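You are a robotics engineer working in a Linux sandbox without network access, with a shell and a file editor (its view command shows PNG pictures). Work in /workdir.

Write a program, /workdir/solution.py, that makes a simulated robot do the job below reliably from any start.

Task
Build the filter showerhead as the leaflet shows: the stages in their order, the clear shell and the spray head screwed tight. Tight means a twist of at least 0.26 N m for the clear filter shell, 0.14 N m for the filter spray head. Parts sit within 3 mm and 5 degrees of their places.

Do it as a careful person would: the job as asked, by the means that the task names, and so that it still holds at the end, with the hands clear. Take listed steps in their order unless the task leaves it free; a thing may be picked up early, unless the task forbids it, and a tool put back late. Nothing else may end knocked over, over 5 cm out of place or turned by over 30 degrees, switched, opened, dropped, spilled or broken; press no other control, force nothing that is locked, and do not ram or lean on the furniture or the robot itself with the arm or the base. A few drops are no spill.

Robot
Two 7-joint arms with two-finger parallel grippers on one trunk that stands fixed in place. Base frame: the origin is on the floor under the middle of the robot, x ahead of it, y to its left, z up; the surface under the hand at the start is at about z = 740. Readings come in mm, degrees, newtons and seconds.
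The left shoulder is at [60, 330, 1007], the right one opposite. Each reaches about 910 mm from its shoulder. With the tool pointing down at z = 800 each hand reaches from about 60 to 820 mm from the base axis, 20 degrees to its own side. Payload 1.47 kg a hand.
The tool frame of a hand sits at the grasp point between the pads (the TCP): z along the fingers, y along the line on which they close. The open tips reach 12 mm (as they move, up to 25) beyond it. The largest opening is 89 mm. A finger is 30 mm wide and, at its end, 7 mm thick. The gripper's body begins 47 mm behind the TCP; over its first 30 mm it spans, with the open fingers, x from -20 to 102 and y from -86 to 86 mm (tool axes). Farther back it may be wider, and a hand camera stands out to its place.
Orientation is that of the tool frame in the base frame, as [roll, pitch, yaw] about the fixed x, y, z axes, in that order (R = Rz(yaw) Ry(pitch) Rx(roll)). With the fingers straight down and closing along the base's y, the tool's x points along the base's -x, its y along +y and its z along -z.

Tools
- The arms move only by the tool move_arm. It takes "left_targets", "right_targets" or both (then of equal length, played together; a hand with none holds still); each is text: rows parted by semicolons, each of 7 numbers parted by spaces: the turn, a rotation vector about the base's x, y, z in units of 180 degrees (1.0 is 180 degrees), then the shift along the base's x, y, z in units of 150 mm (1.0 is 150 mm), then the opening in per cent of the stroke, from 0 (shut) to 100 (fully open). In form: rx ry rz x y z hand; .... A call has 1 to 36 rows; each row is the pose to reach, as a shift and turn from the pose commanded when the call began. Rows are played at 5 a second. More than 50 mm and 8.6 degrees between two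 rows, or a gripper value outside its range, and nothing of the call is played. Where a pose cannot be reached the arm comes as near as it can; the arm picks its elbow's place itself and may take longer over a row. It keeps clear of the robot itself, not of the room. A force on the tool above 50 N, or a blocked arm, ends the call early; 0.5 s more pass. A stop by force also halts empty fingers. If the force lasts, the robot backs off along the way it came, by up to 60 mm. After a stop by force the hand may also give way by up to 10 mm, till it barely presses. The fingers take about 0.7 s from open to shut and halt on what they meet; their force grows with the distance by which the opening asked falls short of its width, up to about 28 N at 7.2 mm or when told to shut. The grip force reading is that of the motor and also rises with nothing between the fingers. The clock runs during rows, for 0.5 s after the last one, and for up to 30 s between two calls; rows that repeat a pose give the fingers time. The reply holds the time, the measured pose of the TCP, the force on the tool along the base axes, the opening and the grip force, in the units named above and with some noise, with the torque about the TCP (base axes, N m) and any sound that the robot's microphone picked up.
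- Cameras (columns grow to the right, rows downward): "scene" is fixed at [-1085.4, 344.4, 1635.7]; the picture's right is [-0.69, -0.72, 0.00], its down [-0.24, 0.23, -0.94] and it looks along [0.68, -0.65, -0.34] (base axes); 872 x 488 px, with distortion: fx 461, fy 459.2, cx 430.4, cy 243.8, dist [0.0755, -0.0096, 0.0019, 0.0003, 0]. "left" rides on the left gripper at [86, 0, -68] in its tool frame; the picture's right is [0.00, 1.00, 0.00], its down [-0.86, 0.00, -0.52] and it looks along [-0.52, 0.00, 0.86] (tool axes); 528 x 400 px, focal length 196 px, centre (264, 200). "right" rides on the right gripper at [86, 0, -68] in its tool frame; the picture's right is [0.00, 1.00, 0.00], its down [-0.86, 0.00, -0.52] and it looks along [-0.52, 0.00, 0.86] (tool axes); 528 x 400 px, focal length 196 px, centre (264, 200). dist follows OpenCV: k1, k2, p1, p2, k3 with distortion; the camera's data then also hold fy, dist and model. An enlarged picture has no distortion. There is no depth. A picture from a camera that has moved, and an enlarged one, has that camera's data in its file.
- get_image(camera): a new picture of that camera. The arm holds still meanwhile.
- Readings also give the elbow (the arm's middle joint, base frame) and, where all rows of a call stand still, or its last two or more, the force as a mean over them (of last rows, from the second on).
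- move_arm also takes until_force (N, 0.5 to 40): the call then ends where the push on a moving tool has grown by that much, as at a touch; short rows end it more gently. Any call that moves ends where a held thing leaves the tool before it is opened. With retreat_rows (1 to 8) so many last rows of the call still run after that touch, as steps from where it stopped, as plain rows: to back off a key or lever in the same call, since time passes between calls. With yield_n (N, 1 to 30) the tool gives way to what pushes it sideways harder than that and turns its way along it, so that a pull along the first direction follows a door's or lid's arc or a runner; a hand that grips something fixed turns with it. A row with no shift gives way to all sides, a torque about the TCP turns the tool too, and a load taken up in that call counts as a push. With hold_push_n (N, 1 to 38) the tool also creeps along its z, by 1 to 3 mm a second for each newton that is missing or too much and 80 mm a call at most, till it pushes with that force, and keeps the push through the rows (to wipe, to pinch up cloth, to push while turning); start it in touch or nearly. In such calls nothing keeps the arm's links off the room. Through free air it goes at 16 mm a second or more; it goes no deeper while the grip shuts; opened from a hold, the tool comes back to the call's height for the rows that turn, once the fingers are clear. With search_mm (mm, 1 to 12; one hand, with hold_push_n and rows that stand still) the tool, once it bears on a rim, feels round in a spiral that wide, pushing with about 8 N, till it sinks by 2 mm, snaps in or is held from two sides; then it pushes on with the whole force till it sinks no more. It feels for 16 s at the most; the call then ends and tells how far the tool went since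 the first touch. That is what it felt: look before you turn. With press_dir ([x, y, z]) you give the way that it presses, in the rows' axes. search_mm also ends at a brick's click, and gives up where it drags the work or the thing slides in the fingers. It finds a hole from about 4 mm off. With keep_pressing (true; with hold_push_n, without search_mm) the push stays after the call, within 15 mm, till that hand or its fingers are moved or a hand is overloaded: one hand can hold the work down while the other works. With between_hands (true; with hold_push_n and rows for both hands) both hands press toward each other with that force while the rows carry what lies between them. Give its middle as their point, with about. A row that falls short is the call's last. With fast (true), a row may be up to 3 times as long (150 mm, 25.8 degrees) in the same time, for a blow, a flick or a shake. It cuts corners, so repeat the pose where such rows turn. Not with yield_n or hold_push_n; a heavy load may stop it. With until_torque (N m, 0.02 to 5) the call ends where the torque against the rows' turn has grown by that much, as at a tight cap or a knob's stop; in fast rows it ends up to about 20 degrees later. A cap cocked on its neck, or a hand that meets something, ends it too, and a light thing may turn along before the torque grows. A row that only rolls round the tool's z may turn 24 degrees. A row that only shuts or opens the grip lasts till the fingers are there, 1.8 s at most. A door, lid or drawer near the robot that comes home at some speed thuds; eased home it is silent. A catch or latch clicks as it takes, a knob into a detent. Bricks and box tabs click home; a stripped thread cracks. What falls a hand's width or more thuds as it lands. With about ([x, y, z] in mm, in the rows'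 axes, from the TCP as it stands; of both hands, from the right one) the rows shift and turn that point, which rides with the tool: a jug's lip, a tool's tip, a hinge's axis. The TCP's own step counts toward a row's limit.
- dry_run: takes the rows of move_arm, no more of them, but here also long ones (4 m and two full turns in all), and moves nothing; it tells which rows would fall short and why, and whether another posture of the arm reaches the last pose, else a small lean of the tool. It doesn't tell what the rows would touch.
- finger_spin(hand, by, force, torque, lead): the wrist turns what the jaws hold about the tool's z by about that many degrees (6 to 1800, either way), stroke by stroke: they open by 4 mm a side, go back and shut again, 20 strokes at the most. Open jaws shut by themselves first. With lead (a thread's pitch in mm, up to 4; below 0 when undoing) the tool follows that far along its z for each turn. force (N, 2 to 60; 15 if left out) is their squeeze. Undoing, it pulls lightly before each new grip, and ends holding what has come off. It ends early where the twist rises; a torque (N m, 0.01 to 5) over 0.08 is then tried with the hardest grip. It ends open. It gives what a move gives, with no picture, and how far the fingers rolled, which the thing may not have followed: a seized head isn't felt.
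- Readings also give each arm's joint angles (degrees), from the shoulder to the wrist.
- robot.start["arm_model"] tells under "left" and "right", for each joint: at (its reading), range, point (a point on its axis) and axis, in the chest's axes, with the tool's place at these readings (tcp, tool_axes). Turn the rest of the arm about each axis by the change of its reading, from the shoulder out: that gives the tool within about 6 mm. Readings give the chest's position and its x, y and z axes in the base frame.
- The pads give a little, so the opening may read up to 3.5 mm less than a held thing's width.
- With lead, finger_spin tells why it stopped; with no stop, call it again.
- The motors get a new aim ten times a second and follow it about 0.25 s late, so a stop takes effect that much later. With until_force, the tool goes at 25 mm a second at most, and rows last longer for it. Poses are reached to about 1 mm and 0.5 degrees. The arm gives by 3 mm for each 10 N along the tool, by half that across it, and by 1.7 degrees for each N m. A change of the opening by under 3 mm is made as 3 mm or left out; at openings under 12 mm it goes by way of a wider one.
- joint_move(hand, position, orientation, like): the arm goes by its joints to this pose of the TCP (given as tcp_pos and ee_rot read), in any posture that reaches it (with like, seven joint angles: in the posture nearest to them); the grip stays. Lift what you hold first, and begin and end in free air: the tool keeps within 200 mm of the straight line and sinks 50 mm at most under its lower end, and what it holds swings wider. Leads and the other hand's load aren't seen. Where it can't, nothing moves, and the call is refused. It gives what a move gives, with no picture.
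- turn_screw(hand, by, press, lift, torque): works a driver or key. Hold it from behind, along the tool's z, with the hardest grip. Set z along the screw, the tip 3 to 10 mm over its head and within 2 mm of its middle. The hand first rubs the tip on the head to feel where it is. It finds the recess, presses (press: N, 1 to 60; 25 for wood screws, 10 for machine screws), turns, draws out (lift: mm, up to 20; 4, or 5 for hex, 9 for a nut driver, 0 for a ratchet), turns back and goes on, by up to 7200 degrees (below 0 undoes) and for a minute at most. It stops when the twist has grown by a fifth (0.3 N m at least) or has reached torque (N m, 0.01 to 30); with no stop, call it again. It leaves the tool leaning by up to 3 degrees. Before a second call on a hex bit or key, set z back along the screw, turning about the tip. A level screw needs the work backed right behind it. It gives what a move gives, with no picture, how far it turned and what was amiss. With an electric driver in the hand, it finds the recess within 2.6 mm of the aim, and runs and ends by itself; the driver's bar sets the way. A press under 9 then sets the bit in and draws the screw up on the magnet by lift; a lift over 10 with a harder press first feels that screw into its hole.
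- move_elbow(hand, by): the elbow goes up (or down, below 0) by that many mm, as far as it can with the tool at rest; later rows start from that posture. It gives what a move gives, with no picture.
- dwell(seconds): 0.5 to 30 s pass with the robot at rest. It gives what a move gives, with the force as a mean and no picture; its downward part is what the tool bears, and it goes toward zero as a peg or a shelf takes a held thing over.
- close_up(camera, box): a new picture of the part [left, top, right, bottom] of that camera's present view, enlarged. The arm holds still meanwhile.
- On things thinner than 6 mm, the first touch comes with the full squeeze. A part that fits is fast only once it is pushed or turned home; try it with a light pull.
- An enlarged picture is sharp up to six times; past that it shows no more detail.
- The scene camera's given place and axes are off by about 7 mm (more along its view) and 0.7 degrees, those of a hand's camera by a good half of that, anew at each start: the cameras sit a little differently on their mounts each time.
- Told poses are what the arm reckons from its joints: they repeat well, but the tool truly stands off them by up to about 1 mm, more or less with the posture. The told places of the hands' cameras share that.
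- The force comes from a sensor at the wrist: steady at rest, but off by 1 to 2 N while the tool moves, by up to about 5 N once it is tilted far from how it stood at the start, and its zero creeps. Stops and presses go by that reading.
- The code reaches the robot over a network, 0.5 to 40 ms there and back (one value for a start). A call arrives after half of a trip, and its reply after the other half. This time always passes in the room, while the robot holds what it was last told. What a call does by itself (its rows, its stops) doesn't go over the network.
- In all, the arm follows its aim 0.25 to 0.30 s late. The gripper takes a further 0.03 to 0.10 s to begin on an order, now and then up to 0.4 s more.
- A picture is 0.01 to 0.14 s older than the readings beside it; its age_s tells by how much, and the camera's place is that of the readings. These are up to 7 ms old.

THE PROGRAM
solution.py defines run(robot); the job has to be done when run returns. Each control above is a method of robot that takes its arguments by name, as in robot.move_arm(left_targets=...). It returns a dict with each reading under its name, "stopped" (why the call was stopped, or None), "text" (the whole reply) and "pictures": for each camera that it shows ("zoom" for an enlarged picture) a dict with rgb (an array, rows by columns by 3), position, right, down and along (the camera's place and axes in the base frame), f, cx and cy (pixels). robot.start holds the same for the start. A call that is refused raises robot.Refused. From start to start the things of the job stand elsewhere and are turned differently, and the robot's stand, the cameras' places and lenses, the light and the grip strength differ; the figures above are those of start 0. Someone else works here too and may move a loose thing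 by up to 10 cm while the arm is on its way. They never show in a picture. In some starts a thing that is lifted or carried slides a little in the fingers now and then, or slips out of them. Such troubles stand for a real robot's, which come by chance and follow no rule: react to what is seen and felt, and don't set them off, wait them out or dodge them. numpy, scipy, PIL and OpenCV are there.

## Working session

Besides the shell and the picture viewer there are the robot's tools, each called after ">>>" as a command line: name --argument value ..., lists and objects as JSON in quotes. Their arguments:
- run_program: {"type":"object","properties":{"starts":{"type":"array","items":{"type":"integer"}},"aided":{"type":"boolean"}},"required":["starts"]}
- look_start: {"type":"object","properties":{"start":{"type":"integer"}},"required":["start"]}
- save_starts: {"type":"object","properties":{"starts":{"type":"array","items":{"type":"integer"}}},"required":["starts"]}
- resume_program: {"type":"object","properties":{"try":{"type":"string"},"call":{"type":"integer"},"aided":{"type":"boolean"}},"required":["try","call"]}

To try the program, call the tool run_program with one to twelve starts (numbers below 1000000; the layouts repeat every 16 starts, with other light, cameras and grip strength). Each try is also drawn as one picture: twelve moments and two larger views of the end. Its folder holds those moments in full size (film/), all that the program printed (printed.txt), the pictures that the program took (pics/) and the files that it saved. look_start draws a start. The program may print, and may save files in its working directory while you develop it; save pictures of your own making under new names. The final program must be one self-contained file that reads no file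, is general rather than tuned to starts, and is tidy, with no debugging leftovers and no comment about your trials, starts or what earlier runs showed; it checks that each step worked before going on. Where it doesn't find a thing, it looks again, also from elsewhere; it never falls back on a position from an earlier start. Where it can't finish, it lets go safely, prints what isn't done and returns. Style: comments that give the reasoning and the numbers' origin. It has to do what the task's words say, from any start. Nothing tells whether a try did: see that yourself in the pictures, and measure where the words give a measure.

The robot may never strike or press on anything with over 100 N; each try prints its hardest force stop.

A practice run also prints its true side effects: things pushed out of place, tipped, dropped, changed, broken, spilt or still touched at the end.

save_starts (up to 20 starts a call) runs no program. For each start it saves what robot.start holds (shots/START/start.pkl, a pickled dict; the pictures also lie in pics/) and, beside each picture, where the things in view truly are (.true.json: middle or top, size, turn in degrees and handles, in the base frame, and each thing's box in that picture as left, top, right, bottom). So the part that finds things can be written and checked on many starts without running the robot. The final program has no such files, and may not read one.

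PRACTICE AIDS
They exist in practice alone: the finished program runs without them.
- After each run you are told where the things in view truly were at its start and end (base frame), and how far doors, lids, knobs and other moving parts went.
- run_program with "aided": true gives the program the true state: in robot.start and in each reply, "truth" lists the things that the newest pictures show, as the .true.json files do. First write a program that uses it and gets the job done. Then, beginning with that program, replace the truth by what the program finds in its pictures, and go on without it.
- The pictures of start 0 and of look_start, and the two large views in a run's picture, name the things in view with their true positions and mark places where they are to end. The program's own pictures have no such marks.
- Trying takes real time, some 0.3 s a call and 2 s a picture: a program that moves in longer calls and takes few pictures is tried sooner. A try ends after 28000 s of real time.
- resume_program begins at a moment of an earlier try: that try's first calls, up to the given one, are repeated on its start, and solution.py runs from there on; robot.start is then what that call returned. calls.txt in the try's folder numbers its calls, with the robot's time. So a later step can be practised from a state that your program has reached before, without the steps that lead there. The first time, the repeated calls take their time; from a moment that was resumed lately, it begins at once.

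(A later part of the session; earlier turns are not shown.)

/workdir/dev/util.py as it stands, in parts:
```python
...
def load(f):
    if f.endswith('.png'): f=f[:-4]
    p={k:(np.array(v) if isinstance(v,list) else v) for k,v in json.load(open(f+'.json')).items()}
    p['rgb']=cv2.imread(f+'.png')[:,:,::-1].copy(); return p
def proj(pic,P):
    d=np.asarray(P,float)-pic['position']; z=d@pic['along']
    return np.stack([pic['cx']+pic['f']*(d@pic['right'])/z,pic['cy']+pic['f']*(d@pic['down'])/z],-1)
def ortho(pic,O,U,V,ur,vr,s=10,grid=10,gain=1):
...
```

```bash
cd /workdir; mkdir -p dev/src; cat > dev/fit0.py <<'E'
import numpy as np, cv2
from scipy.spatial.transform import Rotation as Rot
from scipy.ndimage import gaussian_filter1d
UP=np.array([0,0,1.])
def unit(v): return v/np.linalg.norm(v,axis=-1,keepdims=True)
def turn(v): return Rot.from_rotvec(v).as_matrix()
class View:
    def __init__(s,pic,mount=None):
        s.rgb=pic['rgb'].astype(np.float32); s.f=pic['f']; s.mid=np.array([pic['cx'],pic['cy']])
        s.c0=np.array(pic['position'],float); s.R0=np.array([pic['right'],pic['down'],pic['along']]).T
        s.remount(np.zeros(7) if mount is None else mount)
    def remount(s,m):
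        s.c=s.c0+s.R0@m[:3]; s.R=s.R0@turn(m[3:6]); s.k=1+m[6]
    def project(s,P):
        q=(P-s.c)@s.R
        return s.mid+s.k*s.f*q[...,:2]/q[...,2:]
    def sample(s,uv):
        q=(uv-0.5).astype(np.float32).reshape(-1,uv.shape[-2],2)
        return cv2.remap(s.rgb,q,None,cv2.INTER_LINEAR,borderMode=cv2.BORDER_REPLICATE).reshape(*uv.shape[:-1],3)
    def edges(s,X,T,reach):
        """returns plane normals N (3D), offsets in mm, strength"""
        N=unit(np.cross(T,X-s.c))
        uv=s.project(X)
        dn=s.project(X+N*0.01)-uv; dt=unit(s.project(X+T*0.01)-uv)
        dn*=100
        n=np.stack([-dt[:,1],dt[:,0]],1); sc=(dn*n).sum(1); n*=np.sign(sc)[:,None]; sc=abs(sc)
        w=int(np.ceil(reach*np.median(sc)))+3
        k=np.arange(-w,w+1)
        prof=sum(s.sample(uv[:,None]+n[:,None]*k[None,:,None]+dt[:,None]*a) for a in (-2,-1,0,1,2))/5
        g=np.linalg.norm(gaussian_filter1d(prof,1.0,axis=1,order=1),axis=2)
        rel=g/np.sqrt(gaussian_filter1d(prof.mean(2),3,axis=1)+10)
        pk=(g[:,1:-1]>=g[:,:-2])&(g[:,1:-1]>g[:,2:])
        off=k[None,1:-1]/sc[:,None]
        score=pk*rel[:,1:-1]/(rel[:,1:-1]+0.5)*np.exp(-0.5*(off/reach)**2*2)
        j=score.argmax(1)+1; i=np.arange(len(X))
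        a,b,c=g[i,j-1],g[i,j],g[i,j+1]
        d=(k[j]+0.5*(a-c)/np.minimum(a-2*b+c,-1e-6))/sc
        h,wd=s.rgb.shape[:2]
        ok=(uv[:,0]>4)&(uv[:,0]<wd-4)&(uv[:,1]>4)&(uv[:,1]<h-4)&(score.max(1)>0)
        st=rel[i,j]
        return N,np.where(ok,d,0),ok*st**2/(st**2+0.25**2)
class Lathe:
    def __init__(s,prof,skip=(),crease=()):
        s.P=np.array(prof,float); s.skip=skip; s.crease=crease
    def outline(s,p,a,c,step=1.5):
        P=s.P
        cz=(c-p)@a; e=c-p-cz*a; cr=np.linalg.norm(e); e1=e/cr; e2=np.cross(a,e1)
        D=np.roll(P,-1,0)-P; n=unit(np.stack([D[:,1],-D[:,0]],1))
        k=n[:,1]*(cz-P[:,1])-n[:,0]*P[:,0]
        rows=[]
        for i,(r,z) in enumerate(P):
            if i in s.skip: continue
            if r>0:
                m=int(2*np.pi*r/step); th=np.arange(m)*2*np.pi/m
                f0,f1=(n[j,0]*cr*np.cos(th)+k[j]>0 for j in (i-1,i))
                convex=D[i-1,0]*D[i,1]-D[i-1,1]*D[i,0]>0
                for t in th[((f0!=f1)&convex)|(f0&f1&(i in s.crease))]: rows.append((r,z,t,0,1,0,i,0))
            if abs(k[i])<abs(n[i,0]*cr) and r+D[i,0]/2>0:
                t=np.arccos(-k[i]/(n[i,0]*cr)); m=int(np.linalg.norm(D[i])/step)
                for f in (np.arange(m)+.5)/max(m,1):
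                    for sg in (1,-1): rows.append((*(P[i]+f*D[i]),sg*t,D[i,0],0,D[i,1],i,f))
        r,z,t,tr,tt,tz,idx,fr=np.array(rows).T
        rad=np.cos(t)[:,None]*e1+np.sin(t)[:,None]*e2
        X=p+rad*r[:,None]+a*z[:,None]
        T=unit(rad*tr[:,None]+np.cross(a,rad)*tt[:,None]+a*tz[:,None])
        solid=np.zeros((1400,400),np.uint8); cv2.fillPoly(solid,[np.round(P*10+[0,20]).astype(np.int32)],1)
        solid=cv2.erode(solid,np.ones((3,3)))
        Q=X[:,None]+unit(c-X)[:,None]*np.r_[np.arange(0.5,10,.5),np.arange(10,130,2)][None,:,None]-p
        qz=Q@a; qr=np.linalg.norm(Q-qz[...,None]*a,axis=2)
        vis=~solid[np.clip(np.round(qz*10+20),0,1399).astype(int),np.clip(np.round(qr*10),0,399).astype(int)].any(1)
        return X[vis],T[vis],rad[vis],idx[vis].astype(int),fr[vis]
def draw(v,X,w=None,sc=1):
    im=v.rgb[:,:,::-1].astype(np.uint8).copy()
    if sc!=1: im=cv2.resize(im,None,fx=sc,fy=sc,interpolation=cv2.INTER_CUBIC)
    for i,q in enumerate(v.project(X)*sc):
        if 0<=q[0]<im.shape[1] and 0<=q[1]<im.shape[0]: cv2.circle(im,(int(q[0]),int(q[1])),1,(0,255,0) if w is None or w[i]>.3 else (0,0,255),-1)
    return im
def mont(ims,cols,f):
    ims=list(ims)
    while len(ims)%cols: ims.append(ims[0]*0)
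    cv2.imwrite(f,np.vstack([np.hstack(ims[r:r+cols]) for r in range(0,len(ims),cols)]))
E
cat > dev/t2.py <<'E'
from fit0 import *
import pickle,sys
from util import ortho
D=pickle.load(open('../runs/007_start6/views.pkl','rb'))
mont([ortho(d['pic'],d['P'],[0,-1,0],[1,0,0],(-55,55),(-55,55),2.5,gain=1.5) for d in D if d['name']=='socket'],6,'a.png')
E
cd dev; python3 t2.py
```

```text
(no output)
```

View /workdir/dev/a.png

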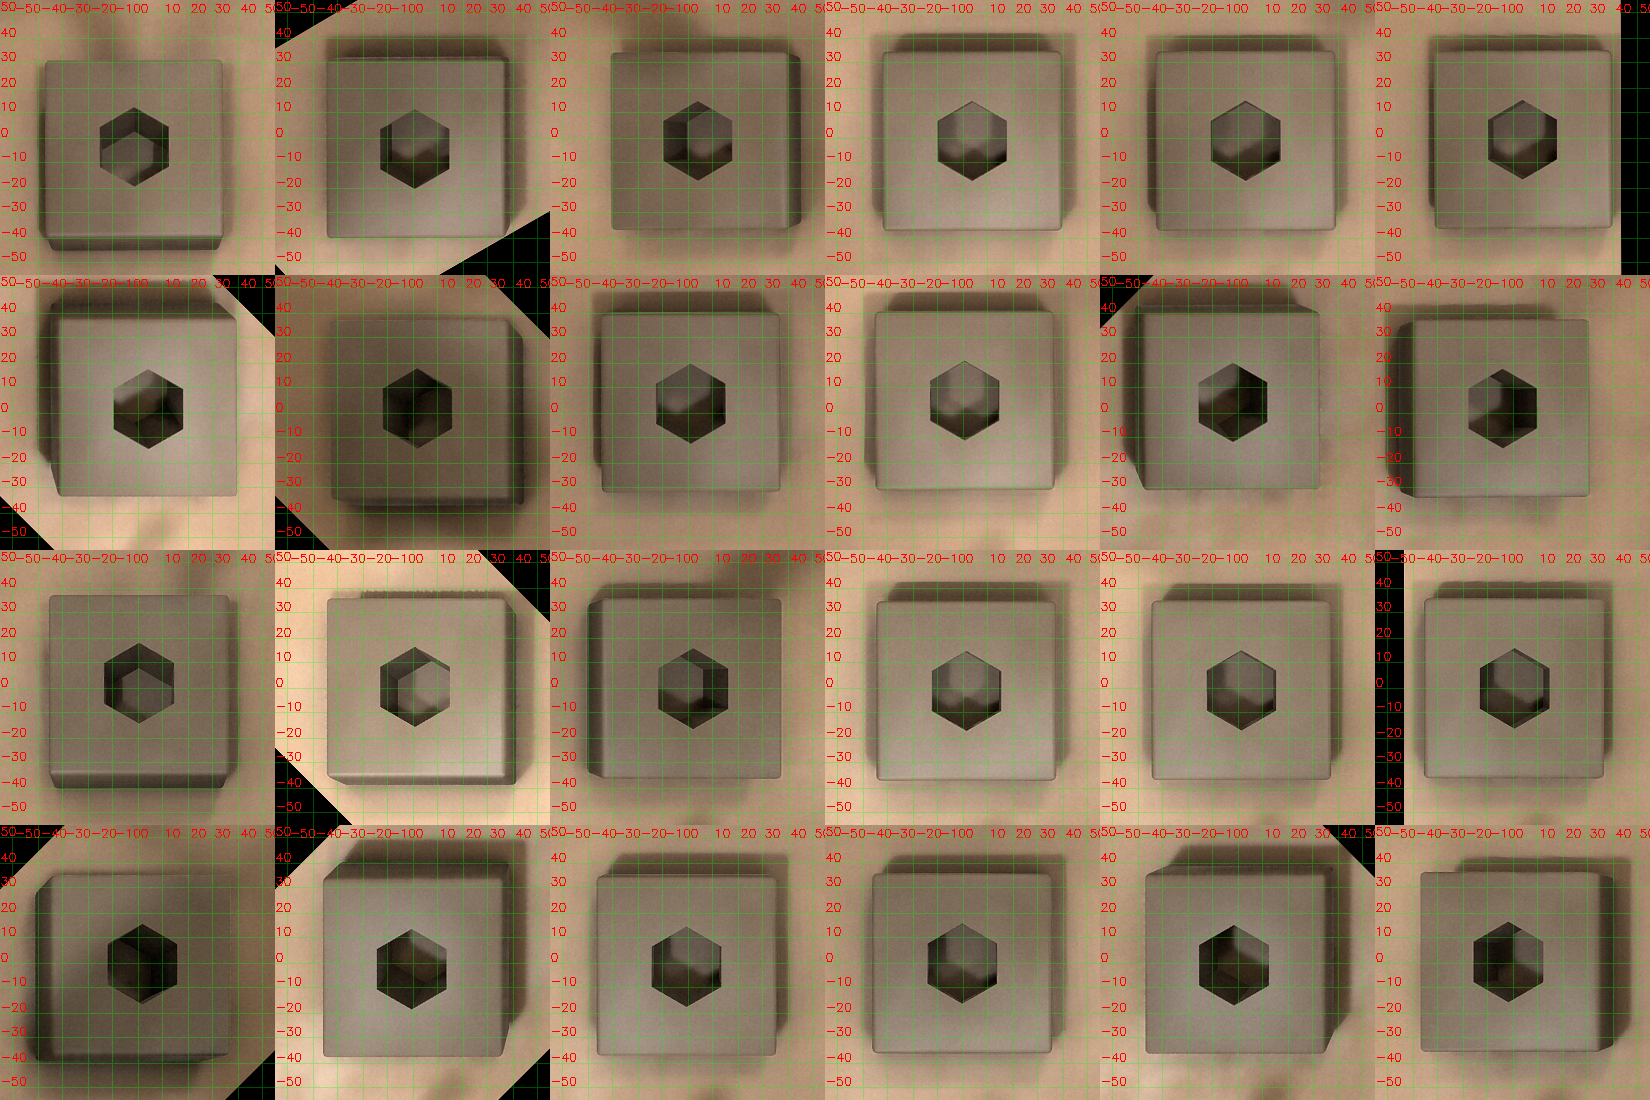

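```bash
cd /workdir/dev; cat > t2.py <<'E'
from fit0 import *
import pickle,sys
np.set_printoptions(suppress=True,precision=2,linewidth=200)
def hexpts(p,yaw,af):
    X=[];T=[];Nn=[]
    for k in range(6):
        t=yaw+np.pi/6+k*np.pi/3; n=np.array([np.cos(t),np.sin(t),0]);tt=np.cross(UP,n)
        for s in np.linspace(-6.5,6.5,12): X.append(p+n*af/2+tt*s);T.append(tt);Nn.append(n)
    return np.array(X),np.array(T),np.array(Nn)
def coarse(v,p,yaw):
    X,T,N=hexpts(p,yaw,27.5)
    g=np.arange(-16,16,.4);S=np.array([[a,b,0] for a in g for b in g])
    a=np.log(v.sample(v.project(X+N*.7+S[:,None])).mean(2)+10);b=np.log(v.sample(v.project(X-N*.7+S[:,None])).mean(2)+10)
    return p+S[np.clip(a-b,-.2,.2).mean(1).argmax()]
def cal(D,usef=True,af=None,quiet=False):
    V=[View(d['pic']) for d in D]; obs=[]
    for v,d in zip(V,D):
        p=coarse(v,d['P'].astype(float),0);yaw=0;a=27.5
        for reach in (1.2,.8,.5):
            X,T,Nn=hexpts(p,yaw,a);N,dd,w=v.edges(X,T,reach)
            J=np.c_[N[:,:2],(N*np.cross(UP,X-p)).sum(1),(N*Nn).sum(1)/2];x=np.zeros(4)
            for it in range(5):
                ww=np.sqrt(w/(1+((dd-J@x)/(reach/5))**2));x=np.linalg.lstsq(J*ww[:,None],dd*ww,rcond=None)[0]
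            p=p+[*x[:2],0];yaw+=x[2];a+=x[3]
        C=np.array([p+a/np.sqrt(3)*np.array([np.cos(yaw+k*np.pi/3),np.sin(yaw+k*np.pi/3),0]) for k in range(6)])
        obs.append(v.project(C))
    from scipy.optimize import least_squares
    def res(x):
        r=[]
        C=np.array([x[7:10]+x[11]/np.sqrt(3)*np.array([np.cos(x[10]+k*np.pi/3),np.sin(x[10]+k*np.pi/3),0]) for k in range(6)])
        for v,o in zip(V,obs):
            v.remount(x[:7]); e=(v.project(C)-o)/v.f*((x[7:10]-v.c)@v.R[:,2]);m=e.mean(0)
            r+=[*m/0.15,*((e-m)/0.06).ravel()]
        return np.r_[r,x[6]/(0.02 if usef else 1e-6),0 if af is None else (x[11]-af)/.01]
    s=least_squares(res,np.r_[np.zeros(7),D[0]['P'],0,27.5],x_scale='jac');x=s.x
    sd=np.sqrt(np.diag(np.linalg.inv(s.jac.T@s.jac)))
    print('t',x[:3],sd[:3],'rot',np.degrees(x[3:6]),np.degrees(sd[3:6]),'f%',round(x[6]*100,2),round(sd[6]*100,2),'p',x[7:10],sd[7:10],round(np.degrees(x[10]),2),round(x[11],2))
    if not quiet:
        r=s.fun[:-2].reshape(len(V),-1);print(' ',np.linalg.norm(r[:,:2],axis=1)*.15,r[:,2:].std(1)*.06)
    return x[:7]
if __name__=='__main__':
  M={}
  for st in (1,6):
    D=pickle.load(open(f'../runs/007_start{st}/views.pkl','rb'))
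    for side in ('left','right'):
        E=[d for d in D if d['name']=='socket' and d['side']==side]
        cal(E,quiet=True);M[st,side]=cal(E,False)
        print('  mount',np.mean([d['R'].T@(d['pic']['position']-d['tcp']) for d in E],0),np.std([d['R'].T@(d['pic']['position']-d['tcp']) for d in E],0))
  pickle.dump(M,open('mounts.pkl','wb'))
E
python3 t2.py
```

```text
t [ -2.14   3.74 -11.88] [0.16 0.2  0.42] rot [ 0.   -0.15 -0.57] [0.04 0.03 0.03] f% 0.08 0.18 p [468.56   9.74 763.53] [0.05 0.05 0.21] -0.05 27.54
t [ -2.13   3.73 -11.71] [0.16 0.2  0.19] rot [-0.   -0.15 -0.57] [0.03 0.03 0.03] f% 0.0 0.0 p [468.56   9.75 763.56] [0.05 0.05 0.21] -0.05 27.54
  [0.24 0.44 0.12 0.32 0.33 0.11 0.3  0.03 0.07 0.38 0.12 0.18] [0.03 0.03 0.02 0.02 0.02 0.01 0.02 0.05 0.01 0.04 0.03 0.03]
  mount [ 86.08   0.29 -65.68] [0.13 0.13 0.17]
t [-1.17  0.59 -7.42] [0.15 0.19 0.37] rot [-0.23 -0.05  0.28] [0.03 0.03 0.02] f% 0.26 0.15 p [469.02   8.92 764.18] [0.05 0.05 0.21] -0.02 27.64
t [-1.12  0.55 -6.87] [0.15 0.19 0.19] rot [-0.25 -0.07  0.28] [0.03 0.03 0.02] f% 0.0 0.0 p [469.02   8.91 764.27] [0.05 0.05 0.21] -0.02 27.64
  [0.13 0.4  0.62 0.4  0.13 0.14 0.22 0.15 0.1  0.41 0.6  0.11] [0.02 0.02 0.05 0.04 0.02 0.01 0.02 0.03 0.02 0.03 0.02 0.03]
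  mount [ 86.6    0.7  -67.39] [0.15 0.15 0.15]
t [-1.27  2.24  1.28] [0.15 0.19 0.39] rot [-0.23 -0.04  0.22] [0.03 0.03 0.03] f% 0.42 0.17 p [469.32 -39.76 763.67] [0.05 0.05 0.21] 0.01 27.59
t [-1.24  2.21  2.11] [0.15 0.19 0.19] rot [-0.25 -0.05  0.22] [0.03 0.03 0.03] f% 0.0 0.0 p [469.33 -39.71 763.8 ] [0.05 0.05 0.2 ] 0.01 27.59
  [0.22 0.2  0.24 0.12 0.05 0.2  0.04 0.22 0.04 0.12 0.12 0.11] [0.02 0.01 0.02 0.02 0.03 0.01 0.02 0.03 0.01 0.02 0.03 0.02]
  mount [ 86.7    0.32 -66.66] [0.13 0.14 0.16]
t [-0.12 -1.5   1.01] [0.15 0.19 0.36] rot [-0.07  0.15 -0.05] [0.03 0.03 0.02] f% 0.04 0.15 p [468.99 -40.2  764.68] [0.05 0.05 0.21] 0.1 27.64
t [-0.11 -1.51  1.09] [0.14 0.19 0.19] rot [-0.07  0.15 -0.05] [0.03 0.03 0.02] f% 0.0 0.0 p [468.99 -40.21 764.69] [0.05 0.05 0.21] 0.1 27.64
  [0.3  0.4  0.29 0.25 0.35 0.19 0.14 0.05 0.28 0.49 0.09 0.18] [0.02 0.01 0.03 0.   0.04 0.01 0.02 0.04 0.01 0.04 0.01 0.01]
  mount [ 86.67   0.76 -67.42] [0.17 0.17 0.2 ]
```

```bash
cd /workdir/dev; cat > t3.py <<'E'
from fit0 import *
import pickle,sys
np.set_printoptions(suppress=True,precision=2,linewidth=200)
M=pickle.load(open('mounts.pkl','rb'))
disc=lambda:Lathe([(7.8,0),(21.9,0),(22.5,0.6),(22.5,13.4),(21.9,14),(7.8,14),(6.7,12.8),(6.7,1.2)],crease=(5,6))
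SH=dict(copper=disc,mineral=disc,cotton=disc,carbon=disc,
 steel=lambda:Lathe([(7.4,0),(22,0),(22.5,.5),(22.5,3.5),(22,4),(7.4,4)],crease=(5,)),
 housing=lambda:Lathe([(25.5,0),(28,0),(29,1),(29,3),(28,4),(25.5,4)],crease=(5,)),
 flow=lambda:Lathe([(0,0),(6,0),(7,1),(7,17),(6,18),(0,18)]),
 shower=lambda:Lathe([(0,0),(13,0),(13,15),(26,16),(29,19),(29,29),(24.6,29),(24.6,43),(24,44),(6,44),(6,119),(3.5,122),(0,122)],skip=(1,2),crease=(11,)),
 spray=lambda:Lathe([(0,0),(15,0),(15,24),(10,27),(10,30),(14,39),(29,53),(29,62.5),(27,65),(0,65)],crease=(8,)))
def go(name,st):
    D=[d for d in pickle.load(open(f'../runs/007_start{st}/views.pkl','rb')) if d['name']==name]
    sh=SH[name]();P0=sh.P.copy();nv=len(P0);H=P0[:,1].max()
    V=[View(d['pic'],M[st,d['side']]) for d in D];p=D[0]['P']-[0,0,H/2];off=np.zeros((len(V),3))
    for reach in (2,1.5,1,.8,.6,.5,.5):
        J=[];dd=[];W=[];ims=[]
        for i,v in enumerate(V):
            X,T,rad,idx,fr=sh.outline(p+off[i],UP,v.c,1.0);N,d,w=v.edges(X,T,reach)
            j=np.zeros((len(X),3+3*len(V)+2*nv));j[:,:3]=N;j[:,3+3*i:6+3*i]=N;b=3+3*len(V);ar=np.arange(len(X))
            for ii,f in ((idx,1-fr),((idx+1)%nv,fr)):
                j[ar,b+2*ii]+=f*(N*rad).sum(1);j[ar,b+2*ii+1]+=f*N[:,2]
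            J.append(j);dd.append(d);W.append(w);ims.append(draw(v,X[::2],(w*(abs(d)<.3))[::2]))
        J=np.vstack(J);dd=np.concatenate(dd);W=np.concatenate(W)
        pr=np.r_[[1/5]*3,[1/.3]*3*len(V),[1/(1 if reach<2 else .01)]*2*nv];cur=np.r_[0,0,0,off.ravel(),(sh.P-P0).ravel()];x=np.zeros(len(pr))
        for it in range(6):
            ww=np.sqrt(W/(1+((dd-J@x)/(reach/4))**2))/.2;x=np.linalg.lstsq(np.vstack([J*ww[:,None],np.diag(pr)]),np.r_[dd*ww,-cur*pr],rcond=None)[0]
        p=p+x[:3];off+=x[3:b].reshape(-1,3);sh.P+=x[b:].reshape(-1,2);sh.P[P0[:,0]==0,0]=0
    print(name,st,p,' '.join(f'({r:.2f},{z:.2f})' for r,z in sh.P),round(np.median(abs(dd[W>.3])),3))
    return ims
if __name__=='__main__':
  ims=[]
  for n in SH:
    for st in (1,6):
        if n=='shower' and st==6: continue
        I=go(n,st)
        if st==1 and n in('steel','housing','flow','carbon'): ims+=[I[2]]
        if st==1 and n in('shower','spray'): ims+=[I[0],I[3]]
  mont(ims,4,'a.png')
E
python3 t3.py
```

```text
copper 1 [560.21  22.52 748.21] (7.88,0.10) (21.69,0.21) (22.52,1.03) (22.57,12.87) (21.61,14.06) (7.77,14.12) (6.39,12.17) (6.69,1.44) 0.028
copper 6 [507.35 267.29 740.24] (7.90,-0.03) (22.15,0.50) (22.44,1.01) (22.46,13.03) (21.97,13.58) (7.81,14.16) (6.42,12.21) (6.72,1.55) 0.025
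mineral 1 [414.75 302.32 740.29] (7.86,-0.01) (22.24,0.64) (22.42,0.95) (22.49,12.84) (21.86,13.61) (7.80,14.10) (6.37,12.17) (6.53,1.70) 0.028
mineral 6 [477.39 158.11 748.45] (7.44,0.57) (22.24,0.62) (22.51,1.00) (22.53,12.79) (21.93,13.59) (7.80,14.04) (6.40,12.10) (6.61,1.30) 0.025
cotton 1 [ 529.74 -254.52  747.97] (7.95,-0.02) (21.71,0.18) (22.50,1.07) (22.50,13.00) (21.65,13.93) (7.83,14.13) (6.42,12.22) (6.69,1.49) 0.019
cotton 6 [ 577.7  -198.28  748.08] (7.83,0.16) (22.42,0.86) (22.49,0.96) (22.49,12.87) (21.69,13.79) (7.81,13.99) (6.40,12.09) (6.78,1.29) 0.02
carbon 1 [433.82 -77.82 748.21] (7.80,-0.00) (22.37,0.96) (22.42,1.01) (22.44,13.07) (21.68,13.86) (7.82,14.17) (6.39,12.27) (6.74,0.66) 0.027
carbon 6 [ 385.78 -133.52  748.4 ] (8.02,-0.21) (22.36,0.83) (22.40,0.86) (22.44,12.97) (21.56,13.87) (7.82,14.04) (6.39,12.14) (6.63,1.50) 0.024
steel 1 [359.27 225.18 756.61] (7.42,3.04) (22.00,-0.00) (22.34,-0.43) (22.40,2.31) (21.77,3.63) (7.36,3.46) 0.039
steel 6 [359.16 175.13 756.73] (8.07,0.21) (22.34,0.05) (22.30,0.48) (22.10,3.50) (21.86,3.91) (7.38,3.85) 0.031
housing 1 [358.74 134.51 755.06] (25.74,-0.10) (27.95,0.07) (28.72,0.83) (29.00,3.07) (28.34,3.89) (25.30,4.24) 0.031
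housing 6 [359.21  84.89 754.96] (25.83,-0.22) (27.94,0.05) (28.81,0.96) (28.99,3.03) (28.28,3.96) (25.34,4.23) 0.03
flow 1 [297.75   2.07 748.1 ] (0.00,-0.00) (5.92,0.05) (6.67,0.85) (6.79,17.01) (6.03,18.09) (0.00,18.00) 0.045
flow 6 [ 437.68 -136.61  747.99] (0.00,0.00) (6.00,-0.00) (6.64,0.98) (6.81,16.97) (6.06,18.05) (0.00,18.00) 0.034
shower 1 [289.88 -61.79 748.79] (0.00,0.00) (13.00,0.00) (13.00,15.00) (26.00,16.00) (28.68,19.10) (28.81,29.60) (24.85,29.00) (24.94,43.08) (23.99,44.00) (5.90,44.00) (6.11,118.63) (3.98,121.60) (0.00,122.00) 0.058
spray 1 [518.24 167.12 747.73] (0.00,0.00) (15.03,0.68) (14.99,22.52) (9.52,27.12) (10.14,29.84) (13.79,39.25) (28.73,52.92) (29.08,63.26) (27.03,64.91) (0.00,65.00) 0.092
spray 6 [586.23 222.22 747.76] (0.00,0.00) (15.07,0.75) (14.91,23.07) (10.32,26.92) (10.11,29.97) (14.00,39.00) (28.78,53.10) (29.11,62.74) (27.02,64.95) (0.00,65.00) 0.103
```

View /workdir/dev/a.png

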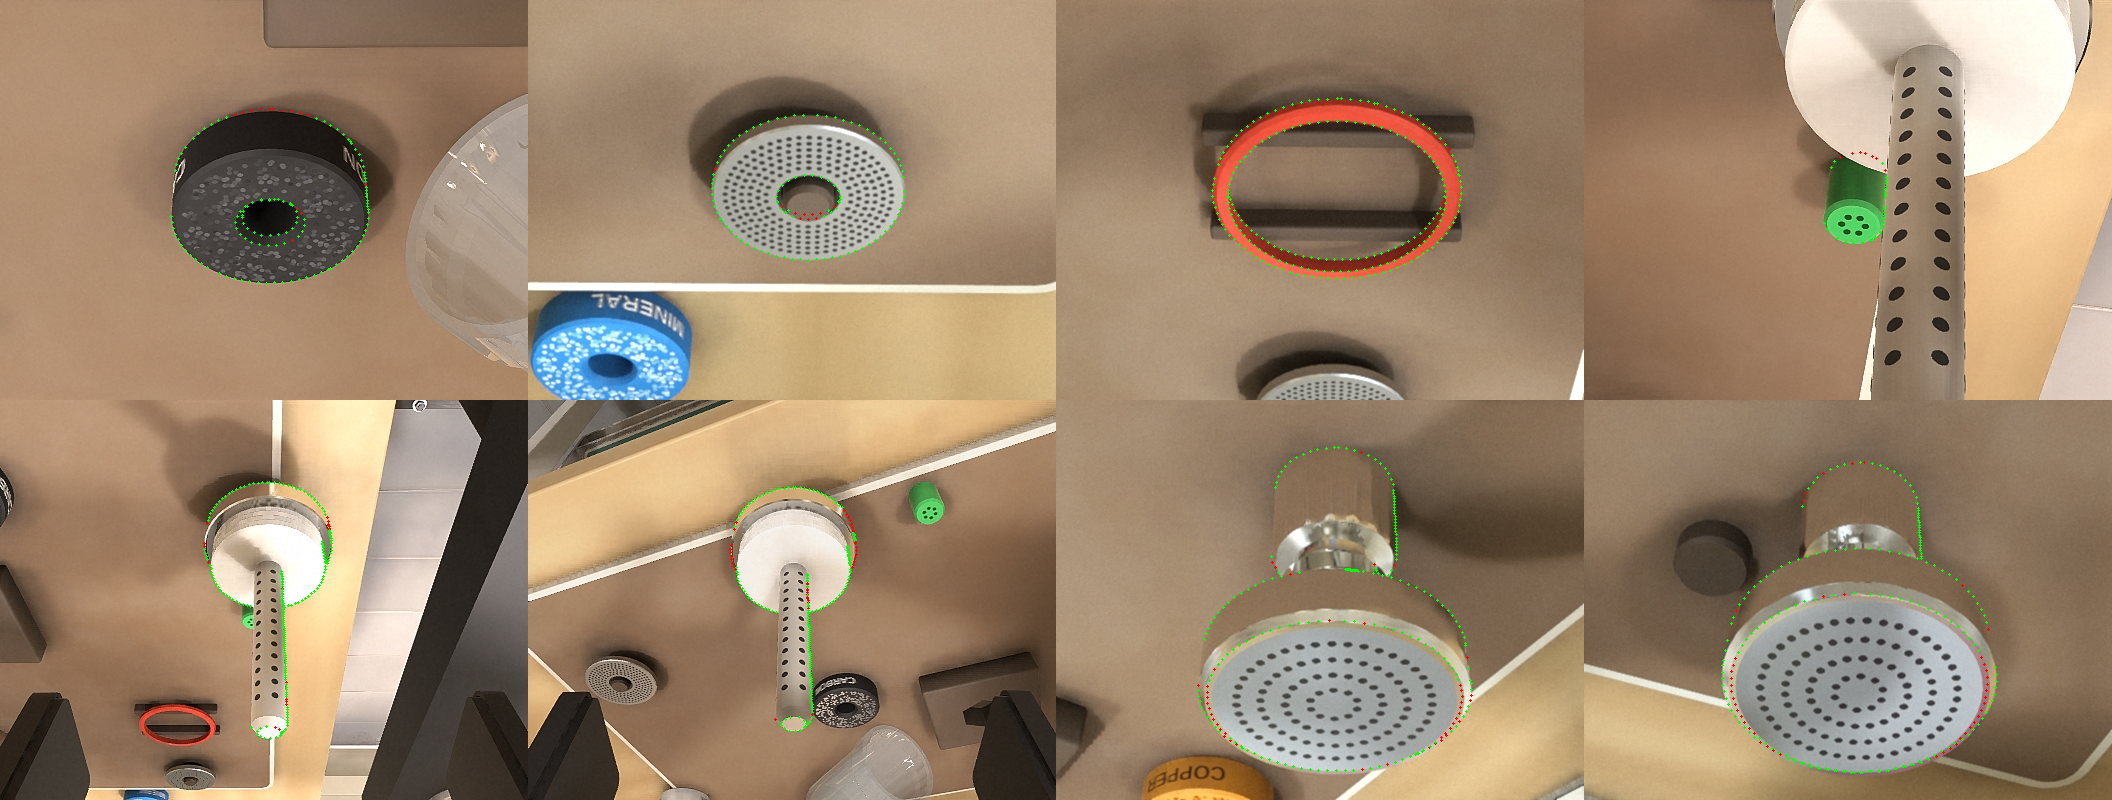

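```bash
cd /workdir
grep " right t" runs/007_start6/printed.txt | head -14| sed -e 's/F \[.*op/op/' -e 's/right joints allow a turn about the tool.s z of//' | cut -c1-200; cd dev; cat > t1.py <<'E'
from util import *
from fit0 import View,turn
import pickle
M=pickle.load(open('mounts.pkl','rb'))
def L(f,side='left'):
    p=load(f);v=View(p,M[1,side]);p['position']=v.c;p['right'],p['down'],p['along']=v.R.T;return p
d='../runs/005_start1/pics/'
ims=[ortho(L(d+n),[450,-20,1000],[1,0,0],[0,0,1],(-120,120),(-40,160),2.5,20,1.3) for n in ('005_zoom','031_zoom')]
a=np.radians(-48);ax=np.array([np.cos(a),np.sin(a),-0.035])
p=L('../runs/004_start1/pics/023_zoom','right');O=np.array([523,-97,776.]);n=np.cross(ax,O-p['position']);n/=np.linalg.norm(n)
ims.append(ortho(p,O,ax,n,(-62,62),(-40,40),6.25,10,1.2))
cv2.imwrite('a.png',np.hstack(ims))
E
python3 t1.py
```

```text
home right t 4.2 cmd [ 379.6 -330.3 1049.9] at [379.6, -330.3, 1049.9] [-179.9, 0.0, 90.0] op 88.8 0.1 J [11.7, -31.6, -9.0, 131.9, -4.7, 79.6, -85.1]   []
 right t 89.3 cmd [431.1 -40.  901.6] at [431.8, -39.3, 901.3] [-180.0, 0.1, 179.9] op 88.8 0.1 J [36.9, 4.7, 1.3, 122.7, -0.2, 52.5, -141.7]   [": [320.0, -30.0]"]
 right t 91.3 cmd [ 397.4 -238.2 1026.8] at [397.8, -238.7, 1027.5] [179.8, -15.1, 135.0] op 88.8 0.1 J [21.5, -18.4, -12.5, 124.7, 8.6, 82.0, -126.9]   [": [310.0, -50.0]"]
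 right t 93.7 cmd [469.   -2.1 901.6] at [469.3, -1.3, 901.3] [179.8, 0.2, 90.1] op 88.8 0.1 J [32.9, 14.2, 6.4, 110.3, -2.2, 55.5, -49.7]   [": [230.0, -130.0]"]
 right t 95.5 cmd [ 469.  -73. 1062.] at [469.6, -72.5, 1062.4] [-180.0, -30.1, 89.8] op 88.8 0.0 J [21.2, -8.9, -0.6, 117.2, 31.4, 63.8, -81.5]   [": [260.0, -90.0]"]
 right t 97.0 cmd [469.  -75.8 912.1] at [469.3, -75.6, 912.1] [-179.9, -30.0, 89.8] op 88.8 0.0 J [22.3, 0.3, 0.2, 131.3, 41.6, 44.1, -96.8]   [": [270.0, -70.0]"]
 right t 98.8 cmd [ 469.  -110.   960.6] at [469.8, -109.8, 960.9] [-180.0, 10.1, 89.9] op 88.8 0.0 J [27.0, 3.6, 5.4, 113.1, -9.5, 69.0, -53.7]   [": [230.0, -120.0]"]
 right t 101.0 cmd [345.9  64.  895.8] at [346.1, 65.0, 896.2] [179.9, -19.9, 44.9] op 88.8 0.1 J [35.7, -1.8, 18.9, 138.8, -7.3, 23.5, 16.1]   [": [160.0, -190.0]"]
 right t 103.6 cmd [ 573.  -163.1  895.8] at [573.4, -163.2, 896.0] [179.9, -19.8, 44.9] op 88.8 0.0 J [16.8, 8.2, -0.8, 125.3, 19.1, 30.2, -44.1]   [": [250.0, -130.0]"]
 right t 105.5 cmd [457.6 -40.  906.2] at [457.8, -39.8, 906.6] [179.9, -20.2, 0.0] op 88.8 0.0 J [34.0, -0.1, 5.6, 132.9, -23.6, 33.7, 57.8]   [": [110.0, -230.0]"]
 right t 107.3 cmd [ 403.6  -40.  1082. ] at [403.5, -39.5, 1082.1] [180.0, -10.1, 0.1] op 88.8 0.1 J [40.5, -11.8, 2.8, 112.8, -6.7, 71.8, 44.8]   [": [130.0, -220.0]"]
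 right t 109.3 cmd [495.8 -66.8 901.6] at [496.5, -67.0, 901.2] [-180.0, -0.1, -45.2] op 88.8 0.1 J [32.8, 11.4, -1.8, 114.1, 0.3, 54.4, 76.0]   [": [100.0, -250.0]"]
 right t 111.3 cmd [469.  -77.9 901.6] at [469.3, -77.7, 901.8] [-180.0, -0.1, -90.0] op 88.8 0.0 J [36.1, 6.4, -4.5, 120.6, 0.5, 53.0, 121.3]   [": [50.0, -300.0]"]
 right t 113.8 cmd [ 359.  -345.2  898.4] at [358.5, -344.8, 898.6] [179.9, 15.0, -89.9] op 88.8 0.1 J [18.9, -30.9, -30.8, 154.7, -0.5, 54.8, 82.3]   [": [110.0, -310.0]"]
```

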